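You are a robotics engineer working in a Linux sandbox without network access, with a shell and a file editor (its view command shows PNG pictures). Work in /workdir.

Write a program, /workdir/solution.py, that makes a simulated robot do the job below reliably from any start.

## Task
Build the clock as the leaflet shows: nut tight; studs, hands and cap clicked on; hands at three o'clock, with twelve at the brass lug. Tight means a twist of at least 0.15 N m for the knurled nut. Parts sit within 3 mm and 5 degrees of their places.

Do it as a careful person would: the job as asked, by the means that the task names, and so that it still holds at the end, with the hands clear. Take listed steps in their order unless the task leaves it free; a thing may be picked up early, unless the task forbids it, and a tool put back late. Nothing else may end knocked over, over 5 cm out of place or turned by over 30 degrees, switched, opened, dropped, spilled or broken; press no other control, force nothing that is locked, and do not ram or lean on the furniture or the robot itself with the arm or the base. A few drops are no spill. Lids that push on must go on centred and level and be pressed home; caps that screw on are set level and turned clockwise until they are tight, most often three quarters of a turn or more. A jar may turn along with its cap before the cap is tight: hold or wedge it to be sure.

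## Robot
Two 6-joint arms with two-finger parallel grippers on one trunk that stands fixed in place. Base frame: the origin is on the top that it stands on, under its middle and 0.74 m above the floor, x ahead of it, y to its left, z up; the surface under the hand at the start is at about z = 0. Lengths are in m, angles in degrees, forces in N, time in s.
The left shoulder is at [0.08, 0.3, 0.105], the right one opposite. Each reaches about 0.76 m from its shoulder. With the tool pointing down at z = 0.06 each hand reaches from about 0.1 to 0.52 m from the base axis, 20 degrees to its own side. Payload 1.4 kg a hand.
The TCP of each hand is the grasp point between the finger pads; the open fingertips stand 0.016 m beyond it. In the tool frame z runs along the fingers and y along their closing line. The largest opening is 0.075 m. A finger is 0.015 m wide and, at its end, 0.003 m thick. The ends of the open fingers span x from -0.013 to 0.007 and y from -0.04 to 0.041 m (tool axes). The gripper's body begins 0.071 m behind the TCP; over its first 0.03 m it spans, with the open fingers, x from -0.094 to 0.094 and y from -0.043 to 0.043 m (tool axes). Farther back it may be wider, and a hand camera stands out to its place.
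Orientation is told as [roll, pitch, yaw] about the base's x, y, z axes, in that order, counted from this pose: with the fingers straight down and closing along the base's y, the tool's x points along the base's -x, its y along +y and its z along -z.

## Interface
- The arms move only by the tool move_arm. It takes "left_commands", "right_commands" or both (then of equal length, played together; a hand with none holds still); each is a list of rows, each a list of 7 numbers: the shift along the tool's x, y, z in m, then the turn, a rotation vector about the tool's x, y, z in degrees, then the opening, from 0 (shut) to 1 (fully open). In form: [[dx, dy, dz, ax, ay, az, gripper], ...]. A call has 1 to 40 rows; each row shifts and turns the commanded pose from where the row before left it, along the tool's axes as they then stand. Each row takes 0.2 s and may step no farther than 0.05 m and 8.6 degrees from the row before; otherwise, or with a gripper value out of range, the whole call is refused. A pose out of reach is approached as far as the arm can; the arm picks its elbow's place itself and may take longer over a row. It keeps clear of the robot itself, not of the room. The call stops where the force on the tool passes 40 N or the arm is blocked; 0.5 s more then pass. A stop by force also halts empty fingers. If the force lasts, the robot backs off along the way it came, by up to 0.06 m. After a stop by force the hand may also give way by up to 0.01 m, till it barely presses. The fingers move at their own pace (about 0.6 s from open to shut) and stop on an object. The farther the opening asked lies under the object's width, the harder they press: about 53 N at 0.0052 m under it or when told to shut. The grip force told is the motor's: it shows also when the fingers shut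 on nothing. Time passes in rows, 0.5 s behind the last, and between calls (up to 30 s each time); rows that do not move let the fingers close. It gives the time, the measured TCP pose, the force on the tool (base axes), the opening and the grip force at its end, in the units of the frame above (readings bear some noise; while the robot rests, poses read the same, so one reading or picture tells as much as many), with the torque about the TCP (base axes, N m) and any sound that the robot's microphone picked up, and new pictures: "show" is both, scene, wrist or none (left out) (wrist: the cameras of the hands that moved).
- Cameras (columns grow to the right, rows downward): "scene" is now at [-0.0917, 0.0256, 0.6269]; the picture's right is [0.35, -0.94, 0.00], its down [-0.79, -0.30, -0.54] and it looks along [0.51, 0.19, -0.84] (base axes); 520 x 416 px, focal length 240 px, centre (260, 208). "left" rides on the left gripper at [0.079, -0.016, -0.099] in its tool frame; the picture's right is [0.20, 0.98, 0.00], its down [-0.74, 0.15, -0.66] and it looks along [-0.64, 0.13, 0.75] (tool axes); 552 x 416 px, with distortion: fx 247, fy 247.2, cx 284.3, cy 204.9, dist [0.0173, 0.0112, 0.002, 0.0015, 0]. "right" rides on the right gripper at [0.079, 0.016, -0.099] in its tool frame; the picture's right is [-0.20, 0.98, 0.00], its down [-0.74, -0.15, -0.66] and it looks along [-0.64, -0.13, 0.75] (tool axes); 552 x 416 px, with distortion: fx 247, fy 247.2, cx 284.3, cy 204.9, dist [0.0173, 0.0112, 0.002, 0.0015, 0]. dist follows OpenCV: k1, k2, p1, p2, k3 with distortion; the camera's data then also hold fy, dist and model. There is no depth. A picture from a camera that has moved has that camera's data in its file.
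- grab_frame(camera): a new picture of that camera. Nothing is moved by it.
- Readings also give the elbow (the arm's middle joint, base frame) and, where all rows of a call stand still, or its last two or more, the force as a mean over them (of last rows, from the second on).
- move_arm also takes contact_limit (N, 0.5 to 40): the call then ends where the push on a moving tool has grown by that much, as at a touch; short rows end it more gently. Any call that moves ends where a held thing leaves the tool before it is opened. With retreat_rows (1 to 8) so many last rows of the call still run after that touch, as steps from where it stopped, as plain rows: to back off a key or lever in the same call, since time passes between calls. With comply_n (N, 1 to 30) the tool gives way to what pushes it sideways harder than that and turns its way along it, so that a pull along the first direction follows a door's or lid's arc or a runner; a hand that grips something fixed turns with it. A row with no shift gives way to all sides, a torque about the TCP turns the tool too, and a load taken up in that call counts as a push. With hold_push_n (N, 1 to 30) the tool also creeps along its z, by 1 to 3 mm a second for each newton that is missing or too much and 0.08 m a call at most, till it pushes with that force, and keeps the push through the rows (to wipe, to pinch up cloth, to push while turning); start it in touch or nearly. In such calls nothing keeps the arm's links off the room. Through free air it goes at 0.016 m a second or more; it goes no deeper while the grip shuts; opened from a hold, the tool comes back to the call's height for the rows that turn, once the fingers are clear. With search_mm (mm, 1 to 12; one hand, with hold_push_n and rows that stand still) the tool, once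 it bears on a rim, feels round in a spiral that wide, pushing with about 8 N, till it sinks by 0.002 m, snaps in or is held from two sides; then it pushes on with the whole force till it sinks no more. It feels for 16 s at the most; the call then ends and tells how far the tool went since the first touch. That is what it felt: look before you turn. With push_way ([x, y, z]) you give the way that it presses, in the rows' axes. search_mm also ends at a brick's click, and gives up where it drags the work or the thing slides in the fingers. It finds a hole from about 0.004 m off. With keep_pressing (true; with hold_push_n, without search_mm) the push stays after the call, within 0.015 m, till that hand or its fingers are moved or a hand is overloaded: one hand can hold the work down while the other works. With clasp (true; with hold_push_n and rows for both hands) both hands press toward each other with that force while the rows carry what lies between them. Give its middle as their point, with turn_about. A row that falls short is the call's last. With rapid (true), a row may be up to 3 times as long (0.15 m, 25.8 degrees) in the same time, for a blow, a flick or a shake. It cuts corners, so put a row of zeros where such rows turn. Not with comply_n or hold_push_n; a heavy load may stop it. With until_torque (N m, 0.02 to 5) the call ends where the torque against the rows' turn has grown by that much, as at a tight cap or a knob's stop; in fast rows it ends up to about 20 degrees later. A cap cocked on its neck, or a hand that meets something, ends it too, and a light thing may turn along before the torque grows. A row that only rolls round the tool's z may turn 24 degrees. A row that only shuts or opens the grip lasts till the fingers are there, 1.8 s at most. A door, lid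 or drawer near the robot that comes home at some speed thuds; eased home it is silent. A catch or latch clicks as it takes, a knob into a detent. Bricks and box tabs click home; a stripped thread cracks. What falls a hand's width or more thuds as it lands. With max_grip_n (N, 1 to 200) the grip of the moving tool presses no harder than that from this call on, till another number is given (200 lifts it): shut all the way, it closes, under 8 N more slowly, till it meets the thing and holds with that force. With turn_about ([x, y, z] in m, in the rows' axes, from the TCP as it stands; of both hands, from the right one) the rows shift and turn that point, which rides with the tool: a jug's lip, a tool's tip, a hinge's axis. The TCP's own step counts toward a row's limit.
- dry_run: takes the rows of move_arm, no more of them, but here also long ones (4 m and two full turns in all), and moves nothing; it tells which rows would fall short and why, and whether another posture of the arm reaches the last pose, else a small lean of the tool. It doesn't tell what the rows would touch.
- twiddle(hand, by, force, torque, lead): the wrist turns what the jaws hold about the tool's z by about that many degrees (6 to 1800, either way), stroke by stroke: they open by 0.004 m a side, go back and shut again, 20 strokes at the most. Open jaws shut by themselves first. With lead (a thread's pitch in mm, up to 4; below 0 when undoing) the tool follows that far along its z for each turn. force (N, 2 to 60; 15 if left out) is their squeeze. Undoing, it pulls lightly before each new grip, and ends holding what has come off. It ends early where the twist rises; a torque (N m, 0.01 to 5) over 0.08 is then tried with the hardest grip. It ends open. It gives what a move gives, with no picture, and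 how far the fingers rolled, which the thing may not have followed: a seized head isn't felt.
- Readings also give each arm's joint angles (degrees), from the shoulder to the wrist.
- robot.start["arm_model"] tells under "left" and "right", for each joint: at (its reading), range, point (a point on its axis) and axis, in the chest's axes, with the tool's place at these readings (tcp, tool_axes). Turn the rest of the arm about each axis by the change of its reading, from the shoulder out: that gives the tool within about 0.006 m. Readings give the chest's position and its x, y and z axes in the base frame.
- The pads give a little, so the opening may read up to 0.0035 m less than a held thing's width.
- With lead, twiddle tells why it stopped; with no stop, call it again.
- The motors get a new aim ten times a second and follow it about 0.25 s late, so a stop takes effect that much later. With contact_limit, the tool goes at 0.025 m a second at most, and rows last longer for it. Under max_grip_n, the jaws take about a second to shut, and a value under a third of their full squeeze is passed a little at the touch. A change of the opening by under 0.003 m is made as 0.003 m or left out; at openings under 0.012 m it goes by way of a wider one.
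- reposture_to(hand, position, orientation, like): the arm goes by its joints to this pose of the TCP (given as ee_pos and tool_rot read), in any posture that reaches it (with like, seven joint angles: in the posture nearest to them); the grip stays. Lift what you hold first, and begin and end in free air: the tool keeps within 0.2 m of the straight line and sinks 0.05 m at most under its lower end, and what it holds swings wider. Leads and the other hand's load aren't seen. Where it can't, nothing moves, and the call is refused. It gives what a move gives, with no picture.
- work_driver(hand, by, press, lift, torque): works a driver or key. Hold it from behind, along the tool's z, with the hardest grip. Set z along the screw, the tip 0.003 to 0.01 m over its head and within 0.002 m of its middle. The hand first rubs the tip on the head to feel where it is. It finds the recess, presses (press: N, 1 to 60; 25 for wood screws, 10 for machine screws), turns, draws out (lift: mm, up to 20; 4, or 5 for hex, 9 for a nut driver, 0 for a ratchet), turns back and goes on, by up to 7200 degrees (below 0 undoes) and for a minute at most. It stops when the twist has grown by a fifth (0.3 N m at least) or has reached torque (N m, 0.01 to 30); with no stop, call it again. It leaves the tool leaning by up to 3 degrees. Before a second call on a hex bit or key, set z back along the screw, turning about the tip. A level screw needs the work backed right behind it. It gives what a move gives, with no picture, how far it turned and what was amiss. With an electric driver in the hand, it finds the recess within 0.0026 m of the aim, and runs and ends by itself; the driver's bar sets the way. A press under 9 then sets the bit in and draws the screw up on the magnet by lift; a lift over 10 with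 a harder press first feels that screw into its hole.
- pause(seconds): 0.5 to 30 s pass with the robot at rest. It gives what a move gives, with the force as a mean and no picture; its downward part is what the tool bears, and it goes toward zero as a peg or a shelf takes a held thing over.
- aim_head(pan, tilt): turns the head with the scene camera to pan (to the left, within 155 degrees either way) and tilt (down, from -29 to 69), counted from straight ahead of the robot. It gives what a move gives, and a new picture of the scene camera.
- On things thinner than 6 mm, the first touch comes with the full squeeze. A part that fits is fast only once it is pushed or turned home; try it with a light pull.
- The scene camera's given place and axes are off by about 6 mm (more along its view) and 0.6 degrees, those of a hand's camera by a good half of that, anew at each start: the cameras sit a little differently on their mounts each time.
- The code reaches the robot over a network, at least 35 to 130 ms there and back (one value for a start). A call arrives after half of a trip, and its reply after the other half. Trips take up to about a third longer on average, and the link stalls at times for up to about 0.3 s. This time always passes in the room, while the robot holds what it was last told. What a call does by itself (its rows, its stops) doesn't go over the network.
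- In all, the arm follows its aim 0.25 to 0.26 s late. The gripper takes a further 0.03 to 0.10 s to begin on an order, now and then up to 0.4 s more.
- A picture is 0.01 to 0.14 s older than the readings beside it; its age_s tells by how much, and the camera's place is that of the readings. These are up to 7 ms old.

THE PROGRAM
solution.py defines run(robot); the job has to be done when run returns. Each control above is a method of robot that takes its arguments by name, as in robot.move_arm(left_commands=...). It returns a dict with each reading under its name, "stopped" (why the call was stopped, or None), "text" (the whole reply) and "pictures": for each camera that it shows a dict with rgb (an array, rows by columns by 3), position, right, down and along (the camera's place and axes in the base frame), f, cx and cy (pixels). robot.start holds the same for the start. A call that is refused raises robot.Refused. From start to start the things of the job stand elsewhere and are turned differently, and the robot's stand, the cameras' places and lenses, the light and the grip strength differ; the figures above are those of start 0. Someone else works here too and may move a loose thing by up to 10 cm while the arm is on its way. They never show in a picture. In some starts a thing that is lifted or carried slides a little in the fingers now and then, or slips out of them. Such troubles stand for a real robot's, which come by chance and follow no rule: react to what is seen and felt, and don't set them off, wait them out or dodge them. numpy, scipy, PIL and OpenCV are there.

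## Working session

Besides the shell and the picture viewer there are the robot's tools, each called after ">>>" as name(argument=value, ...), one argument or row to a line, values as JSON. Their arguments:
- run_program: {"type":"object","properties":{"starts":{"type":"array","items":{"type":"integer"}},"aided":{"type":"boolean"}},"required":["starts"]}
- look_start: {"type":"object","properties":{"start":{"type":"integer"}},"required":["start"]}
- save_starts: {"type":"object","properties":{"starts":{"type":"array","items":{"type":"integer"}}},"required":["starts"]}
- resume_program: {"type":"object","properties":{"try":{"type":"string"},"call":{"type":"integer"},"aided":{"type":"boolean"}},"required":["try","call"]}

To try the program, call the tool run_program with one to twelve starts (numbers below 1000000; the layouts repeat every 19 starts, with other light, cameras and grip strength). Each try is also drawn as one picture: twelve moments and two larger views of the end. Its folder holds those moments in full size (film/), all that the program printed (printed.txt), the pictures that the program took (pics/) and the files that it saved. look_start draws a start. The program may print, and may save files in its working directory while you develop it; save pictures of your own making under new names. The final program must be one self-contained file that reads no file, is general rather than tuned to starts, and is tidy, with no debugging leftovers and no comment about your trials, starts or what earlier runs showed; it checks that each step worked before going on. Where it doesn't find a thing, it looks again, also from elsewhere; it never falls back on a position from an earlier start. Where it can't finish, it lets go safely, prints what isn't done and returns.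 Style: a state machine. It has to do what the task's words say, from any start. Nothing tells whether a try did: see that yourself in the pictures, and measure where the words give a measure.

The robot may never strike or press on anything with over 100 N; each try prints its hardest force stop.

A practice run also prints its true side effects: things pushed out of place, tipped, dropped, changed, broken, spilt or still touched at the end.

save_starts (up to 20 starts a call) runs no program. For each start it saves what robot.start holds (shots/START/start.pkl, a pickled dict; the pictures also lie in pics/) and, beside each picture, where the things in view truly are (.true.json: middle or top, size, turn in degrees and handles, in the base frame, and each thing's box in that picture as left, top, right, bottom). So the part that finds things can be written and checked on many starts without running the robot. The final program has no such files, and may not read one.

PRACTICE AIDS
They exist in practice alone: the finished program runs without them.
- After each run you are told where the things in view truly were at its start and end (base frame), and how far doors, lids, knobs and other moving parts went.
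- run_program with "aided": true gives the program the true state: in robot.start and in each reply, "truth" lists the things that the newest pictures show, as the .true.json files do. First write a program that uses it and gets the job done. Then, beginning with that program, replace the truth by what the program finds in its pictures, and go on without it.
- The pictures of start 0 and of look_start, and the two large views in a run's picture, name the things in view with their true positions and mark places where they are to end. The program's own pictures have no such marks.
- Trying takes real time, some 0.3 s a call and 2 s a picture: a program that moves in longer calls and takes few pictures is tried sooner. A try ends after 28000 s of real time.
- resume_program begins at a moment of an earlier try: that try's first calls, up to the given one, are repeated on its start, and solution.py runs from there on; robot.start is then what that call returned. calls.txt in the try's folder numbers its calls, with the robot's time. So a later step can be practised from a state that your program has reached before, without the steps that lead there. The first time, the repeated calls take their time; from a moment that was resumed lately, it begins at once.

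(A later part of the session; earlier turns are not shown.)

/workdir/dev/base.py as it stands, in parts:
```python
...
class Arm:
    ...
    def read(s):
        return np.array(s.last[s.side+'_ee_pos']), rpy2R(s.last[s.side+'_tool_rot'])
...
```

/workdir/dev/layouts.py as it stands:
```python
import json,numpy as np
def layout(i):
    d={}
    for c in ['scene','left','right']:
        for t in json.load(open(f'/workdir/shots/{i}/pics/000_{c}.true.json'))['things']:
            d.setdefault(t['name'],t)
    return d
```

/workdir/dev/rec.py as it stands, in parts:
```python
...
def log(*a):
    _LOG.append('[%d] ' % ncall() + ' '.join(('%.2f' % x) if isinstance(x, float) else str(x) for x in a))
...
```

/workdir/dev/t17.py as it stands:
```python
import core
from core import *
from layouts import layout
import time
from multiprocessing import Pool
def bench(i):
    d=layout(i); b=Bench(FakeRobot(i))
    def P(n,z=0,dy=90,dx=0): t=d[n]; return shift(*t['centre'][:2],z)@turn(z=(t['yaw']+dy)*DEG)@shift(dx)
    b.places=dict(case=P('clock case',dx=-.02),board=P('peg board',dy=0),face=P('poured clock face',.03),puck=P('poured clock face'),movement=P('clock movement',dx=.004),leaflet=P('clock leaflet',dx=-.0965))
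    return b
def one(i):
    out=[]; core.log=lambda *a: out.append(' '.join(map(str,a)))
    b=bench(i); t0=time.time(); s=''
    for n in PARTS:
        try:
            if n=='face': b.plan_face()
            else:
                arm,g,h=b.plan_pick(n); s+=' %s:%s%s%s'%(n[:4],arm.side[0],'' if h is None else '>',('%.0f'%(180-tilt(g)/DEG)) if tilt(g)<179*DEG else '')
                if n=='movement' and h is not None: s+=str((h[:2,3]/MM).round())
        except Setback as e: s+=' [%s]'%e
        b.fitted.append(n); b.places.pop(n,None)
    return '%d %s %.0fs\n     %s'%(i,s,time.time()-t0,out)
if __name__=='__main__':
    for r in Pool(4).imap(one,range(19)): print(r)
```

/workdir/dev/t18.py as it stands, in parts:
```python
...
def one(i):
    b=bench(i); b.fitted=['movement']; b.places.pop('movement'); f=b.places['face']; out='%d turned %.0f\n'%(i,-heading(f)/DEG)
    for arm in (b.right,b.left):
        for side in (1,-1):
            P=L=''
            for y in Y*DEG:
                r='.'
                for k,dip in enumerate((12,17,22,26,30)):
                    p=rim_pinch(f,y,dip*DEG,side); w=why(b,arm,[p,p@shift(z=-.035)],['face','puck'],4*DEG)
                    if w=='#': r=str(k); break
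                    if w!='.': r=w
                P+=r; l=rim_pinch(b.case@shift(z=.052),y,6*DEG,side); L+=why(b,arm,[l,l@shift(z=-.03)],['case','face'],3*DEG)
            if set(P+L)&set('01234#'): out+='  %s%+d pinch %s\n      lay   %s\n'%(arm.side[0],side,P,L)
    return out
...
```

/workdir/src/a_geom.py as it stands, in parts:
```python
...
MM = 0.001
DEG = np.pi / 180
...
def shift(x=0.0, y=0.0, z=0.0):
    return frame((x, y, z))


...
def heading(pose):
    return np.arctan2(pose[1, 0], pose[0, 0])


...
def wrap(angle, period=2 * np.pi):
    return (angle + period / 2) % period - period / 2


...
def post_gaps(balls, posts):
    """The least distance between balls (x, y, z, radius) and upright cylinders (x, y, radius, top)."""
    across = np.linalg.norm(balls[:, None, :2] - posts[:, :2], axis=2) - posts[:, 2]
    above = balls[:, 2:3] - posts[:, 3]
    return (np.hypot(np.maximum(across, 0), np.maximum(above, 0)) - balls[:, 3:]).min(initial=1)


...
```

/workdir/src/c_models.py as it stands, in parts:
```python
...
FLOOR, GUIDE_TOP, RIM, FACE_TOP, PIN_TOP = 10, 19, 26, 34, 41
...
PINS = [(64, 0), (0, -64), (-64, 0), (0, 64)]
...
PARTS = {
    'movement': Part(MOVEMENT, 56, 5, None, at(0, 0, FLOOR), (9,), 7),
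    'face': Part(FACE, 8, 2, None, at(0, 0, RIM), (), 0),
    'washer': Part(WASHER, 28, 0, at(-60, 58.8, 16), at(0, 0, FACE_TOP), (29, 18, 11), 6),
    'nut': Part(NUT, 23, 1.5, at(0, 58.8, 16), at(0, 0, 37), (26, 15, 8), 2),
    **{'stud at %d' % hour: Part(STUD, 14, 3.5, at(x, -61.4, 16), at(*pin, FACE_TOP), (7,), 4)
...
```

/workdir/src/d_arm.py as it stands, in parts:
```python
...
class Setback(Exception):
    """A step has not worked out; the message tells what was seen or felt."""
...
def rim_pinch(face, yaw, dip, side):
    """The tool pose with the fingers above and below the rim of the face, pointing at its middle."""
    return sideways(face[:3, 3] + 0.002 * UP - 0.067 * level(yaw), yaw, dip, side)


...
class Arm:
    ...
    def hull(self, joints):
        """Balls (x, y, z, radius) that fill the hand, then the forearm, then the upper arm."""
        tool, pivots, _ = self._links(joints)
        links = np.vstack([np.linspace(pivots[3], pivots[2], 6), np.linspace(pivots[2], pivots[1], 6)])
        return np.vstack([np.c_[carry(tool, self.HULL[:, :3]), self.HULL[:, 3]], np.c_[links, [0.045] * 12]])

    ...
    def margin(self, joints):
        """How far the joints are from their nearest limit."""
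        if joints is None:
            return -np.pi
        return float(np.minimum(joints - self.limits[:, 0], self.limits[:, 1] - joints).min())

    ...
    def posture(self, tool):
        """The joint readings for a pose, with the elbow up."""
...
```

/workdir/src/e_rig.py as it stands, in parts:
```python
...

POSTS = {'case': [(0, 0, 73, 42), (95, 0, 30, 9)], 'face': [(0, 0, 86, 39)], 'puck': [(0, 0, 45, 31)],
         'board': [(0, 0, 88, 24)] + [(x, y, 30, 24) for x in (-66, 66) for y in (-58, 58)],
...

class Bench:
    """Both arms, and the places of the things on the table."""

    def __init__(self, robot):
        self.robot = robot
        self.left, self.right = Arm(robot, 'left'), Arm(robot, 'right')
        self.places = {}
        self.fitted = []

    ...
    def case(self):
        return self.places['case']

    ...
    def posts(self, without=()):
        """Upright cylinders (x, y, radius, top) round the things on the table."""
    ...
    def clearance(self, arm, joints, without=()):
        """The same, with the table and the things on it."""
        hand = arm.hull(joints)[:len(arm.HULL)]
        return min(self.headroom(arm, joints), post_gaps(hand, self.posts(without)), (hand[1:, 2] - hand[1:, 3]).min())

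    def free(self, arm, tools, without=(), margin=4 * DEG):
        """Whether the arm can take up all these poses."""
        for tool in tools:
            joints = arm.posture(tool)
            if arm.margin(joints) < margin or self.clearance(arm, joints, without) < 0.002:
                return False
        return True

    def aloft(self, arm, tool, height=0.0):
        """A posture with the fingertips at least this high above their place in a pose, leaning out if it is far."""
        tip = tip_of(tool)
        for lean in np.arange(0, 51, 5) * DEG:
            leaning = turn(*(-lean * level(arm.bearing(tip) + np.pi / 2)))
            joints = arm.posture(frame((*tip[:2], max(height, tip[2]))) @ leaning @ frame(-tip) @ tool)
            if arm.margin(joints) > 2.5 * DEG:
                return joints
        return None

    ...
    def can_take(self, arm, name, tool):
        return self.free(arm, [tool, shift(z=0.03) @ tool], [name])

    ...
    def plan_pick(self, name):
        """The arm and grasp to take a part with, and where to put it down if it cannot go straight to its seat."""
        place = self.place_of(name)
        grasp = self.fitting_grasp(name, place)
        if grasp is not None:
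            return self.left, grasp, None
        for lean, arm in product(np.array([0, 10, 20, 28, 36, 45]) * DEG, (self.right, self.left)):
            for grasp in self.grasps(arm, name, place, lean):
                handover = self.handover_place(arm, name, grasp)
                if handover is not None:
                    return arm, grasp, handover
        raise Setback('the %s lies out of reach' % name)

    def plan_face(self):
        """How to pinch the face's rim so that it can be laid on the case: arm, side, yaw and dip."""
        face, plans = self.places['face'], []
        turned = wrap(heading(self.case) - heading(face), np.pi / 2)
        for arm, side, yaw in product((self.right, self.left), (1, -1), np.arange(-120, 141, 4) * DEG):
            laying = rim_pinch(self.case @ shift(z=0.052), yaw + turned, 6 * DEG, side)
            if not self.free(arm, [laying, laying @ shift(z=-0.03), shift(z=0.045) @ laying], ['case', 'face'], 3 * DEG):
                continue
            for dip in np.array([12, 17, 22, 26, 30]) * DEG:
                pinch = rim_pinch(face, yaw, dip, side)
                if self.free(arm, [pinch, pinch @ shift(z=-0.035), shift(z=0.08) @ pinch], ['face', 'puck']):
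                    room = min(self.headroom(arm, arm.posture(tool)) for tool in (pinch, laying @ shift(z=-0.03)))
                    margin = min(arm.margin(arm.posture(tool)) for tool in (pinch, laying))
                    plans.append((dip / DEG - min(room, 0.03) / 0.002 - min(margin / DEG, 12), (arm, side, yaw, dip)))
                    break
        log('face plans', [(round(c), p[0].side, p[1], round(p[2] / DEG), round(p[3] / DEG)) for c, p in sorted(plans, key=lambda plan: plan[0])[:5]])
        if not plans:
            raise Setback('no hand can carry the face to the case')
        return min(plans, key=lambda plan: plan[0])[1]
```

```bash
cd /workdir/dev && cat > t19.py <<'E'
from t17 import *
def worst(b,arm,t,without):
    j=arm.posture(t)
    if arm.margin(j)<0: return 'unreach'
    h=arm.hull(j)[:8]; r=[((h[k,2]-h[k,3]),k,'table') for k in range(1,8)]
    for n in b.places:
        if n in without or n=='leaflet': continue
        P=b.posts([m for m in b.places if m!=n])
        r+=[(post_gaps(h[k:k+1],P),k,n) for k in range(8)]
    g,k,n=min(r); return '%.0f b%d %s m%.0f'%(g/MM,k,n,arm.margin(j)/DEG)
for i in (4,8,14,15):
    b=bench(i); b.fitted=['movement']; b.places.pop('movement'); f=b.places['face']; print(i)
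    for arm,side,ys in ((b.right,1,range(55,121,10)),(b.right,-1,range(55,121,10)),(b.left,-1,(-70,-60,-55))):
        for y in ys:
            l=rim_pinch(b.case@shift(z=.052),y*DEG,6*DEG,side)
            print('  ',arm.side,side,y,'| lay',[worst(b,arm,t,['case','face']) for t in (l,l@shift(z=-.03))],'| pinch',[worst(b,arm,rim_pinch(f,y*DEG,d*DEG,side)@shift(z=z),['face','puck']) for d in (22,30) for z in (0,-.035)])
E
python t19.py
```

```text
4
   right 1 55 | lay ['unreach', 'unreach'] | pinch ['-11 b3 case m23', '2 b3 case m22', '2 b3 case m21', '16 b1 case m21']
   right 1 65 | lay ['3 b2 board m3', 'unreach'] | pinch ['-16 b3 case m29', '-10 b3 case m29', '-9 b3 case m29', '-0 b3 case m29']
   right 1 75 | lay ['13 b2 board m9', '11 b2 board m7'] | pinch ['-24 b3 case m34', '-24 b3 case m35', '-13 b3 case m36', '-7 b3 case m37']
   right 1 85 | lay ['13 b7 board m18', '16 b7 board m17'] | pinch ['-18 b4 case m40', '-24 b2 case m41', '-7 b1 case m44', '-7 b2 case m45']
   right 1 95 | lay ['12 b7 board m25', '16 b7 board m21'] | pinch ['-16 b1 case m48', '-11 b2 case m46', '-8 b1 case m52', '2 b2 case m50']
   right 1 105 | lay ['16 b7 board m14', '28 b2 table m11'] | pinch ['-14 b6 case m38', '-4 b0 case m36', '-2 b1 case m35', '5 b0 case m41']
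   right 1 115 | lay ['25 b2 table m6', '28 b2 table m4'] | pinch ['unreach', 'unreach', 'unreach', 'unreach']
   right -1 55 | lay ['4 b3 board m2', 'unreach'] | pinch ['6 b7 case m37', '19 b7 case m38', '11 b7 case m40', '36 b7 case m41']
   right -1 65 | lay ['unreach', 'unreach'] | pinch ['-20 b7 case m32', '6 b7 case m32', '-5 b7 case m33', '16 b7 case m33']
   right -1 75 | lay ['2 b3 board m1', 'unreach'] | pinch ['-16 b7 case m26', '-0 b7 case m26', '-1 b7 case m25', '11 b0 case m25']
   right -1 85 | lay ['2 b3 board m5', '5 b3 board m3'] | pinch ['-13 b1 case m20', '-3 b0 case m19', '-4 b1 case m17', '6 b0 case m17']
   right -1 95 | lay ['2 b3 board m14', '5 b3 board m15'] | pinch ['-16 b1 case m13', '-20 b2 case m12', '-7 b1 case m9', '-4 b2 case m7']
   right -1 105 | lay ['11 b3 board m11', '20 b3 board m5'] | pinch ['-19 b4 case m4', '-24 b2 case m2', 'unreach', 'unreach']
   right -1 115 | lay ['unreach', 'unreach'] | pinch ['unreach', 'unreach', 'unreach', 'unreach']
   left -1 -70 | lay ['-6 b3 puck m4', '-3 b3 puck m9'] | pinch ['unreach', 'unreach', '34 b1 table m2', 'unreach']
   left -1 -60 | lay ['-6 b3 puck m6', '-3 b3 puck m4'] | pinch ['25 b1 table m3', 'unreach', '34 b1 table m12', '51 b1 table m2']
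   left -1 -55 | lay ['-6 b3 puck m4', '-2 b3 puck m4'] | pinch ['25 b1 table m9', 'unreach', '34 b1 table m17', '51 b1 table m7']
8
   right 1 55 | lay ['unreach', 'unreach'] | pinch ['16 b3 case m17', '32 b3 case m16', '23 b3 case m14', '40 b3 case m13']
   right 1 65 | lay ['unreach', 'unreach'] | pinch ['-5 b3 case m24', '8 b3 case m24', '6 b3 case m23', '23 b3 case m22']
   right 1 75 | lay ['unreach', 'unreach'] | pinch ['-11 b3 case m30', '2 b3 case m30', '2 b3 case m31', '19 b1 case m31']
   right 1 85 | lay ['2 b2 board m8', '5 b2 board m8'] | pinch ['-11 b2 case m36', '-15 b3 case m37', '2 b3 case m39', '1 b3 case m39']
   right 1 95 | lay ['1 b2 board m21', '4 b2 board m17'] | pinch ['-17 b4 case m43', '-16 b3 case m44', '1 b1 case m47', '2 b3 case m48']
   right 1 105 | lay ['7 b2 board m12', '9 b2 board m8'] | pinch ['-11 b2 case m44', '-9 b2 case m41', '1 b2 case m48', '7 b2 case m46']
   right 1 115 | lay ['12 b7 board m4', '16 b7 board m4'] | pinch ['-9 b2 case m34', '-3 b1 case m32', '5 b2 case m40', '11 b1 case m38']
   right -1 55 | lay ['unreach', 'unreach'] | pinch ['19 b7 case m44', '39 b1 table m45', '29 b7 case m48', '51 b7 case m49']
   right -1 65 | lay ['unreach', 'unreach'] | pinch ['6 b7 case m37', '20 b7 case m38', '21 b7 case m39', '39 b7 case m40']
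   right -1 75 | lay ['unreach', 'unreach'] | pinch ['2 b7 case m31', '11 b7 case m31', '12 b7 case m31', '23 b7 case m32']
   right -1 85 | lay ['unreach', 'unreach'] | pinch ['-9 b7 case m25', '-6 b7 case m24', '6 b7 case m24', '13 b7 case m23']
   right -1 95 | lay ['2 b3 board m3', '5 b3 board m6'] | pinch ['-1 b2 case m18', '2 b7 case m17', '11 b2 case m15', '16 b1 case m14']
   right -1 105 | lay ['1 b3 board m8', 'unreach'] | pinch ['-11 b2 case m10', '-3 b1 case m9', '2 b2 case m6', '10 b1 case m4']
   right -1 115 | lay ['unreach', 'unreach'] | pinch ['-14 b4 case m0', 'unreach', 'unreach', 'unreach']
   left -1 -70 | lay ['-2 b5 puck m6', '-3 b2 puck m5'] | pinch ['unreach', 'unreach', '34 b1 table m4', 'unreach']
   left -1 -60 | lay ['unreach', '-3 b2 puck m0'] | pinch ['26 b1 table m3', 'unreach', '34 b1 table m8', 'unreach']
   left -1 -55 | lay ['unreach', 'unreach'] | pinch ['26 b1 table m5', 'unreach', '34 b1 table m10', '52 b1 table m1']
14
   right 1 55 | lay ['3 b2 board m0', 'unreach'] | pinch ['-11 b3 case m23', '2 b3 case m22', '2 b3 case m21', '19 b3 case m20']
   right 1 65 | lay ['2 b2 board m3', 'unreach'] | pinch ['-11 b3 case m28', '-8 b3 case m28', '2 b3 case m28', '4 b3 case m28']
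   right 1 75 | lay ['2 b2 board m9', '5 b2 board m7'] | pinch ['-16 b4 case m34', '-23 b3 case m34', '-2 b1 case m36', '-5 b3 case m36']
   right 1 85 | lay ['3 b2 board m18', '5 b2 board m17'] | pinch ['-16 b4 case m40', '-20 b2 case m41', '-3 b1 case m43', '-1 b2 case m44']
   right 1 95 | lay ['12 b7 board m25', '14 b2 board m21'] | pinch ['-11 b2 case m47', '-3 b1 case m47', '1 b2 case m52', '9 b0 case m51']
   right 1 105 | lay ['12 b7 board m14', '15 b7 board m11'] | pinch ['-5 b2 case m36', '-0 b1 case m37', 'unreach', '13 b1 case m30']
   right 1 115 | lay ['12 b7 board m6', '16 b7 board m4'] | pinch ['unreach', 'unreach', 'unreach', 'unreach']
   right -1 55 | lay ['6 b5 board m2', 'unreach'] | pinch ['6 b7 case m37', '19 b7 case m38', '17 b7 case m40', '33 b7 case m41']
   right -1 65 | lay ['unreach', 'unreach'] | pinch ['-13 b7 case m32', '-3 b7 case m32', '1 b7 case m33', '14 b7 case m33']
   right -1 75 | lay ['2 b3 board m1', 'unreach'] | pinch ['-6 b7 case m26', '-6 b7 case m26', '8 b7 case m26', '13 b7 case m25']
   right -1 85 | lay ['2 b3 board m5', '5 b3 board m3'] | pinch ['-10 b2 case m20', '-2 b1 case m20', '3 b2 case m18', '11 b1 case m17']
   right -1 95 | lay ['2 b3 board m14', '5 b3 board m15'] | pinch ['-11 b1 case m13', '-14 b2 case m12', '-2 b1 case m9', '3 b2 case m8']
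   right -1 105 | lay ['1 b3 board m11', '4 b3 board m5'] | pinch ['-19 b4 case m5', '-21 b3 case m3', 'unreach', 'unreach']
   right -1 115 | lay ['unreach', 'unreach'] | pinch ['unreach', 'unreach', 'unreach', 'unreach']
   left -1 -70 | lay ['-6 b3 puck m4', '-3 b3 puck m9'] | pinch ['unreach', 'unreach', 'unreach', 'unreach']
   left -1 -60 | lay ['-6 b3 puck m6', '-3 b3 puck m4'] | pinch ['unreach', 'unreach', '34 b1 table m7', 'unreach']
   left -1 -55 | lay ['-3 b3 puck m4', '-1 b3 puck m4'] | pinch ['25 b1 table m4', 'unreach', '34 b1 table m13', '51 b1 table m3']
15
   right 1 55 | lay ['unreach', 'unreach'] | pinch ['-11 b3 case m20', '2 b3 case m20', '1 b3 case m18', '19 b3 case m18']
   right 1 65 | lay ['unreach', 'unreach'] | pinch ['-11 b3 case m26', '-12 b3 case m26', '1 b1 case m26', '1 b3 case m26']
   right 1 75 | lay ['2 b2 board m3', 'unreach'] | pinch ['-18 b4 case m32', '-23 b3 case m32', '-4 b1 case m33', '-5 b3 case m34']
   right 1 85 | lay ['2 b2 board m10', '5 b2 board m9'] | pinch ['-15 b4 case m38', '-21 b2 case m39', '-4 b1 case m41', '-2 b2 case m42']
   right 1 95 | lay ['2 b2 board m21', '5 b2 board m21'] | pinch ['-11 b2 case m45', '-3 b1 case m46', '1 b1 case m49', '8 b0 case m51']
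   right 1 105 | lay ['1 b2 board m18', '7 b2 board m14'] | pinch ['-4 b2 case m42', '-3 b7 case m40', '8 b2 case m46', '13 b1 case m44']
   right 1 115 | lay ['9 b2 board m8', '12 b1 board m5'] | pinch ['unreach', '-8 b7 case m30', 'unreach', 'unreach']
   right -1 55 | lay ['7 b2 board m0', 'unreach'] | pinch ['6 b7 case m40', '19 b7 case m41', '12 b7 case m43', '29 b7 case m44']
   right -1 65 | lay ['unreach', 'unreach'] | pinch ['-17 b7 case m34', '-4 b7 case m34', '-1 b7 case m35', '13 b7 case m36']
   right -1 75 | lay ['unreach', 'unreach'] | pinch ['-5 b7 case m28', '-5 b7 case m28', '9 b7 case m28', '14 b7 case m28']
   right -1 85 | lay ['unreach', 'unreach'] | pinch ['-11 b2 case m22', '-2 b1 case m22', '2 b2 case m21', '10 b0 case m20']
   right -1 95 | lay ['2 b3 board m6', '5 b3 board m5'] | pinch ['-13 b1 case m16', '-18 b2 case m15', '-4 b1 case m12', '-0 b2 case m11']
   right -1 105 | lay ['1 b3 board m15', '4 b3 board m11'] | pinch ['-19 b4 case m8', '-23 b3 case m6', '-5 b1 case m2', '-5 b3 case m0']
   right -1 115 | lay ['unreach', 'unreach'] | pinch ['unreach', 'unreach', 'unreach', 'unreach']
   left -1 -70 | lay ['-6 b3 puck m8', '-3 b3 puck m4'] | pinch ['unreach', 'unreach', 'unreach', 'unreach']
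   left -1 -60 | lay ['-6 b3 puck m4', '-3 b3 puck m11'] | pinch ['unreach', 'unreach', '34 b1 table m5', 'unreach']
   left -1 -55 | lay ['-3 b3 puck m4', '1 b3 puck m9'] | pinch ['25 b1 table m1', 'unreach', '34 b1 table m9', 'unreach']
```

```bash
cd /workdir && python - <<'E'
s=open('src/e_rig.py').read()
old=s[s.index("POSTS = {"):s.index("class Bench")]
new='''POSTS = {'case': [(0, 0, 73, RIM + 1), (95, 0, 30, 9)] + [(x, y, 5, PIN_TOP + 1) for x, y in PINS],
         'board': [(0, 0, 88, 8)] + [(x, y, 30, 8) for x in (-66, 66) for y in (-58, 58)]
         + [(*part.stock[:2, 3] / MM, 14, 26) for part in PARTS.values() if part.stock is not None]
         + [(x, y, 8, 22) for x, y in ((-50, 18), (-35, 18), (40, -21), (20, -21), (0, -21))],
         'face': [(0, 0, 86, 39)], 'puck': [(0, 0, 44, 31)], 'movement': [(-4, 0, 43, 17), (0, 0, 6, 54)], 'leaflet': []}
POSTS_ON_CASE = {'movement': (0, 0, 8, 65), 'face': (0, 0, 86, 45), 'hour hand': (0, -20, 24, 54),
                 'minute hand': (30, 0, 40, 60)}
LAYING_DIP, LAYING_HEIGHT = 9 * DEG, 49 * MM


'''
s=s.replace(old,new)
s=s.replace("laying = rim_pinch(self.case @ shift(z=0.052), yaw + turned, 6 * DEG, side)","laying = rim_pinch(self.case @ shift(z=LAYING_HEIGHT + 0.012), yaw + turned, LAYING_DIP, side)")
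open('src/e_rig.py','w').write(s)
E
cd dev; sed -i 's/shift(z=.052),y,6\*DEG/shift(z=LAYING_HEIGHT+.012),y,LAYING_DIP/' t18.py;  OMP_NUM_THREADS=1 python t17.py
```

```text
0  move:r>[330.   0.] wash:l nut:l stud:l stud:l stud:l stud:r> hour:l minu:r> cap:r> 4s
     ["face plans [(-5, 'right', 1, 108, 22), (-5, 'right', 1, 112, 22), (-5, 'right', -1, 92, 22), (-5, 'right', -1, 96, 22), (-5, 'right', -1, 100, 22)]"]
1  move:r>[190. 120.] wash:l nut:l stud:l stud:l stud:l stud:l hour:l minu:r> cap:r> 5s
     ["face plans [(-3, 'right', 1, 60, 22), (-2, 'right', -1, 56, 22), (-1, 'right', -1, 88, 26), (1, 'right', -1, 80, 26), (3, 'right', 1, 100, 30)]"]
2  move:r>[150. 130.] wash:l nut:l stud:l stud:l stud:l stud:l hour:r> minu:r> cap:l 4s
     ["face plans [(-5, 'right', 1, 96, 22), (-3, 'right', -1, 84, 22), (-3, 'right', -1, 76, 22), (-1, 'right', 1, 92, 26), (-1, 'right', 1, 100, 26)]"]
3  move:l>20[240. -65.] wash:r> nut:r> stud:l stud:r> stud:r> stud:r> hour:r> minu:r> cap:r> 6s
     ["face plans [(-12, 'right', 1, 76, 12), (-10, 'right', 1, 72, 12), (-5, 'right', -1, 88, 17), (-5, 'right', 1, 80, 22), (-5, 'right', 1, 84, 22)]"]
4  move:r>[150. 130.] wash:l nut:l stud:l stud:l stud:l stud:l hour:r> minu:r> cap:l 4s
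     ["face plans [(-2, 'right', -1, 56, 22), (0, 'right', 1, 60, 26), (1, 'right', -1, 52, 22), (3, 'right', 1, 100, 30), (3, 'right', -1, 80, 30)]"]
5  move:r>20[150. 130.] wash:l nut:l stud:l stud:l stud:l stud:l hour:r> minu:r> cap:l 4s
     ["face plans [(-5, 'right', -1, 84, 17), (-5, 'right', 1, 88, 22), (-5, 'right', -1, 88, 22), (-5, 'right', -1, 92, 22), (-5, 'right', -1, 96, 22)]"]
6  move:r>[190. 120.] wash:l nut:l stud:l stud:l stud:l stud:r> hour:l minu:r> cap:r> 4s
     ["face plans [(-3, 'right', 1, 40, 22), (3, 'right', 1, 76, 30), (3, 'right', 1, 80, 30), (3, 'right', 1, 84, 30), (3, 'right', 1, 88, 30)]"]
7  move:r>[145. 100.] wash:r> nut:r> stud:l stud:l stud:r> stud:r> hour:r> [the minute hand lies out of reach] cap:r> 4s
     ["face plans [(18, 'right', -1, 100, 26)]"]
8  move:r>[140. 130.] wash:l nut:r> stud:l stud:l stud:l stud:r> hour:r> minu:r> cap:r> 4s
     ["face plans [(-5, 'right', -1, 96, 22), (-5, 'right', 1, 76, 22), (-1, 'right', 1, 72, 22), (-1, 'right', 1, 80, 26), (-1, 'right', -1, 92, 26)]"]
9  move:r>[190. 120.] wash:l nut:r> stud:l stud:l stud:l stud:l hour:l minu:r> cap:r> 4s
     ["face plans [(-6, 'right', -1, 60, 17), (-4, 'right', 1, 64, 22), (-4, 'right', 1, 100, 22), (-1, 'right', -1, 80, 26), (-1, 'right', -1, 84, 26)]"]
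10  move:r>[250. -30.] wash:r> nut:r> stud:l stud:r> stud:r> stud:r> hour:r> minu:r> cap:r> 4s
     ["face plans [(-15, 'right', 1, 60, 12), (-15, 'right', 1, 64, 12), (-10, 'right', 1, 56, 12), (-5, 'right', 1, 68, 22), (-5, 'right', -1, 76, 22)]"]
11  move:r>20[190. 120.] wash:l nut:l stud:l stud:l stud:l stud:r> hour:l minu:r> cap:r> 5s
     ["face plans [(-15, 'right', 1, 28, 12), (-15, 'right', 1, 24, 12), (-10, 'right', -1, 44, 17), (-9, 'right', 1, 32, 17), (-5, 'right', 1, 80, 22)]"]
12  move:l>10[325.   0.] wash:l nut:l stud:l stud:l stud:l stud:l hour:l minu:r> cap:l 6s
     ["face plans [(-5, 'right', -1, 100, 22), (-4, 'right', -1, 76, 22), (-1, 'right', 1, 84, 26), (0, 'right', -1, 96, 26), (0, 'right', 1, 80, 26)]"]
13  move:r>[190. 120.] wash:l nut:l stud:l stud:l stud:l stud:l hour:r> minu:r> cap:r> 4s
     ["face plans [(-5, 'right', 1, 44, 22), (-1, 'right', -1, 64, 26), (-1, 'right', 1, 40, 22), (3, 'right', 1, 48, 30), (3, 'right', 1, 80, 30)]"]
14  move:r>20[190. 120.] wash:l nut:l stud:l stud:l stud:l stud:l hour:l minu:r> cap:r> 5s
     ["face plans [(-6, 'right', -1, 56, 17), (-5, 'right', -1, 80, 22), (-4, 'right', -1, 84, 22), (-4, 'right', 1, 96, 22), (-2, 'right', 1, 60, 22)]"]
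15  move:r>[140. 130.] wash:l nut:l stud:l stud:l stud:l stud:l hour:r> minu:r> cap:r> 4s
     ["face plans [(-5, 'right', -1, 84, 22), (-5, 'right', -1, 88, 22), (-1, 'right', 1, 92, 26), (-1, 'right', -1, 76, 26), (-1, 'right', -1, 80, 26)]"]
16  move:r>[190. 120.] wash:l nut:l stud:l stud:l stud:r> stud:r> hour:l minu:r> cap:r> 4s
     ["face plans [(-10, 'left', -1, -40, 12), (-6, 'left', -1, -44, 17), (-5, 'left', -1, -36, 12), (-1, 'right', 1, 92, 26), (-1, 'right', 1, 96, 26)]"]
17  move:r>[190. 120.] wash:l nut:r> stud:l stud:l stud:r> stud:r> hour:r> minu:r> cap:r> 4s
     ["face plans [(-5, 'right', -1, 96, 22), (-5, 'right', -1, 100, 22), (-4, 'right', 1, 80, 22), (-2, 'right', 1, 76, 22), (-1, 'right', -1, 104, 22)]"]
18  move:r>[340.   5.] wash:l nut:l stud:l stud:l stud:l stud:l hour:r> minu:r> cap:l 3s
     ["face plans [(-1, 'right', 1, 108, 26), (-1, 'right', 1, 112, 26), (0, 'right', -1, 88, 22), (1, 'right', -1, 96, 22), (3, 'right', 1, 104, 30)]"]
```

```bash
cd /workdir && python - <<'E'
s=open('src/e_rig.py').read()
s=s.replace("np.array([0, 10, 20, 28, 36, 45]) * DEG, (self.right","np.array([0, 10, -10, 20, -20, 28, 36, 45]) * DEG, (self.right")
old=s[s.index("    def free(self"):s.index("    def aloft(")]
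new='''    def ease(self, arm, tools, without=()):
        """How much room the arm has at these poses, in mm from things or degrees from its joints' limits."""
        least = 15.0
        for tool in tools:
            joints = arm.posture(tool)
            if arm.margin(joints) < 3 * DEG:
                return -1.0
            least = min(least, 2 * (arm.margin(joints) / DEG - 3), self.clearance(arm, joints, without) / MM - 2)
        return least

'''
s=s.replace(old,new)
s=s.replace("return self.free(arm, [tool, shift(z=0.03) @ tool], [name])","return self.ease(arm, [tool, shift(z=0.03) @ tool], [name]) > 1")
old=s[s.index("    def plan_face("):]
new='''    def plan_face(self):
        """How to carry the face by its rim: the arm, its side, its yaw and dip there, and its yaw at the case."""
        face, plans = self.places['face'], []
        turned = wrap(heading(self.case) - heading(face), np.pi / 2)
        yaws = np.arange(-120, 141, 4) * DEG
        for arm, side in product((self.right, self.left), (1, -1)):
            layings = [(yaw, rim_pinch(self.case @ shift(z=LAYING_HEIGHT + 0.012), yaw, LAYING_DIP, side))
                       for yaw in yaws + turned]
            layings = [(yaw, self.ease(arm, [tool, tool @ shift(z=-0.03), shift(z=0.045) @ tool], ['case', 'face']))
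                       for yaw, tool in layings]
            for yaw, dip in product(yaws, np.array([14, 19, 24, 28]) * DEG):
                pinch = rim_pinch(face, yaw, dip, side)
                ease = self.ease(arm, [pinch, pinch @ shift(z=-0.035), shift(z=0.07) @ pinch], ['face', 'puck'])
                for laid, room in layings:
                    twist = abs(laid - yaw - turned) / DEG
                    if min(ease, room) > 0 and twist < 40:
                        cost = dip / DEG - min(ease, room) + twist + 25 * (twist > 1)
                        plans.append((cost, (arm, side, yaw, dip, laid)))
        log('face plans', [(round(c), p[0].side, p[1], *np.degrees(p[2:]).round().astype(int).tolist()) for c, p in sorted(plans, key=lambda plan: plan[0])[:4]])
        if not plans:
            raise Setback('no hand can carry the face to the case')
        return min(plans, key=lambda plan: plan[0])[1]
'''
s=s.replace(old,new)
open('src/e_rig.py','w').write(s)
E
git mv 2>/dev/null; mv src/e_rig.py src/e_bench.py; cd dev; OMP_NUM_THREADS=1 python t17.py
```

```text
0  move:r>[330.   0.] wash:l nut:l stud:l stud:l stud:l stud:r> hour:l minu:r> cap:r> 14s
     ["face plans [(14, 'right', -1, 96, 24, 95), (14, 'right', -1, 92, 24, 91), (15, 'right', -1, 100, 28, 99), (15, 'right', 1, 112, 24, 111)]"]
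1  move:r>[190. 120.] wash:l nut:l stud:l stud:l stud:l stud:l hour:l minu:r> cap:r> 13s
     ["face plans [(15, 'right', -1, 56, 24, 48), (17, 'right', -1, 56, 28, 48), (18, 'right', -1, 56, 19, 48), (19, 'right', -1, 52, 24, 44)]"]
2  move:r>[150. 130.] wash:l nut:l stud:l stud:l stud:l stud:l hour:r> minu:r> cap:l 13s
     ["face plans [(18, 'right', 1, 100, 28, 89), (18, 'right', 1, 96, 28, 85), (18, 'right', -1, 84, 28, 73), (18, 'right', -1, 76, 24, 65)]"]
3  move:l>20[240. -65.] wash:r> nut:r> stud:l stud:r> stud:r> stud:r> hour:r> minu:r> cap:r> 15s
     ["face plans [(10, 'right', 1, 72, 14, 61), (10, 'right', 1, 76, 19, 65), (11, 'right', 1, 76, 14, 65), (11, 'right', -1, 88, 19, 77)]"]
4  move:r>[150. 130.] wash:l nut:l stud:l stud:l stud:l stud:l hour:r> minu:r> cap:l 13s
     ["face plans [(17, 'right', -1, 56, 24, 56), (18, 'right', -1, 52, 24, 52), (18, 'right', -1, 56, 19, 56), (18, 'right', -1, 56, 28, 56)]"]
5  move:r>10[150. 130.] wash:l nut:l stud:l stud:l stud:l stud:l hour:r> minu:r> cap:l 14s
     ["face plans [(10, 'right', -1, 84, 24, 83), (13, 'right', -1, 80, 19, 79), (13, 'right', -1, 84, 19, 83), (13, 'right', 1, 84, 28, 83)]"]
6  move:r>[190. 120.] wash:l nut:l stud:l stud:l stud:l stud:r> hour:l minu:r> cap:r> 13s
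     ["face plans [(11, 'left', -1, -52, 19, -62), (16, 'left', -1, -52, 24, -62), (19, 'left', -1, -56, 24, -66), (19, 'right', 1, 36, 24, 26)]"]
7  move:r>[145. 100.] wash:r> nut:r> stud:l stud:l stud:r> stud:r> hour:r> minu:r>10 cap:r> 14s
     ["face plans [(23, 'right', -1, 104, 24, 92), (28, 'right', -1, 100, 28, 88), (53, 'right', -1, 104, 24, 88), (56, 'right', 1, 76, 24, 72)]"]
8  move:r>[140. 130.] wash:l nut:r> stud:l stud:l stud:l stud:r> hour:r> minu:r> cap:r> 13s
     ["face plans [(16, 'right', -1, 92, 28, 93), (16, 'right', -1, 96, 24, 97), (16, 'right', 1, 76, 28, 77), (18, 'right', 1, 72, 24, 73)]"]
9  move:r>[190. 120.] wash:l nut:r> stud:l stud:l stud:l stud:l hour:l minu:r> cap:r> 13s
     ["face plans [(14, 'right', -1, 60, 19, 70), (16, 'right', -1, 56, 24, 66), (16, 'right', -1, 60, 24, 70), (16, 'right', 1, 60, 28, 70)]"]
10  move:r>[250. -30.] wash:r> nut:r> stud:l stud:r> stud:r> stud:r> hour:r> minu:r> cap:r> 14s
     ["face plans [(-1, 'right', 1, 56, 14, 71), (1, 'right', 1, 60, 14, 75), (4, 'right', 1, 56, 19, 71), (4, 'right', 1, 60, 19, 75)]"]
11  move:r>20[190. 120.] wash:l nut:l stud:l stud:l stud:l stud:r> hour:l minu:r> cap:r> 14s
     ["face plans [(3, 'right', 1, 24, 14, 33), (8, 'right', 1, 28, 14, 37), (11, 'right', 1, 28, 19, 37), (13, 'right', 1, 88, 28, 97)]"]
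12  move:l>10[325.   0.] wash:l nut:l stud:l stud:l stud:l stud:l hour:l minu:r> cap:l 14s
     ["face plans [(14, 'right', -1, 72, 28, 52), (14, 'right', -1, 76, 24, 56), (16, 'right', -1, 72, 24, 52), (16, 'right', -1, 76, 28, 56)]"]
13  move:r>[190. 120.] wash:l nut:l stud:l stud:l stud:l stud:l hour:r> minu:r> cap:r> 13s
     ["face plans [(14, 'left', -1, -48, 14, -59), (15, 'left', -1, -52, 24, -63), (17, 'right', 1, 40, 28, 29), (18, 'left', -1, -48, 19, -59)]"]
14  move:r>20[190. 120.] wash:l nut:l stud:l stud:l stud:l stud:l hour:l minu:r> cap:r> 14s
     ["face plans [(11, 'right', -1, 56, 19, 71), (14, 'right', -1, 80, 28, 95), (15, 'right', -1, 56, 24, 71), (15, 'right', -1, 52, 19, 67)]"]
15  move:r>[140. 130.] wash:l nut:l stud:l stud:l stud:l stud:l hour:r> minu:r> cap:r> 14s
     ["face plans [(16, 'right', -1, 84, 28, 97), (17, 'right', -1, 80, 28, 93), (18, 'right', -1, 76, 28, 89), (19, 'right', 1, 96, 28, 109)]"]
16  move:r>[190. 120.] wash:l nut:l stud:l stud:l stud:r> stud:r> hour:l minu:r> cap:r> 11s
     ["face plans [(6, 'left', -1, -36, 14, -65), (8, 'left', -1, -40, 14, -69), (8, 'left', -1, -44, 14, -73), (8, 'left', -1, -32, 14, -61)]"]
17  move:r>[190. 120.] wash:l nut:r> stud:l stud:l stud:r> stud:r> hour:r> minu:r> cap:r> 11s
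     ["face plans [(13, 'right', -1, 96, 28, 84), (15, 'right', -1, 96, 24, 84), (16, 'right', -1, 92, 28, 80), (17, 'right', -1, 100, 24, 88)]"]
18  move:r>[340.   5.] wash:l nut:l stud:l stud:l stud:l stud:l hour:r> minu:r> cap:l 10s
     ["face plans [(19, 'right', 1, 112, 28, 86), (20, 'right', -1, 88, 24, 62), (22, 'right', 1, 116, 24, 90), (22, 'right', -1, 92, 24, 66)]"]
```

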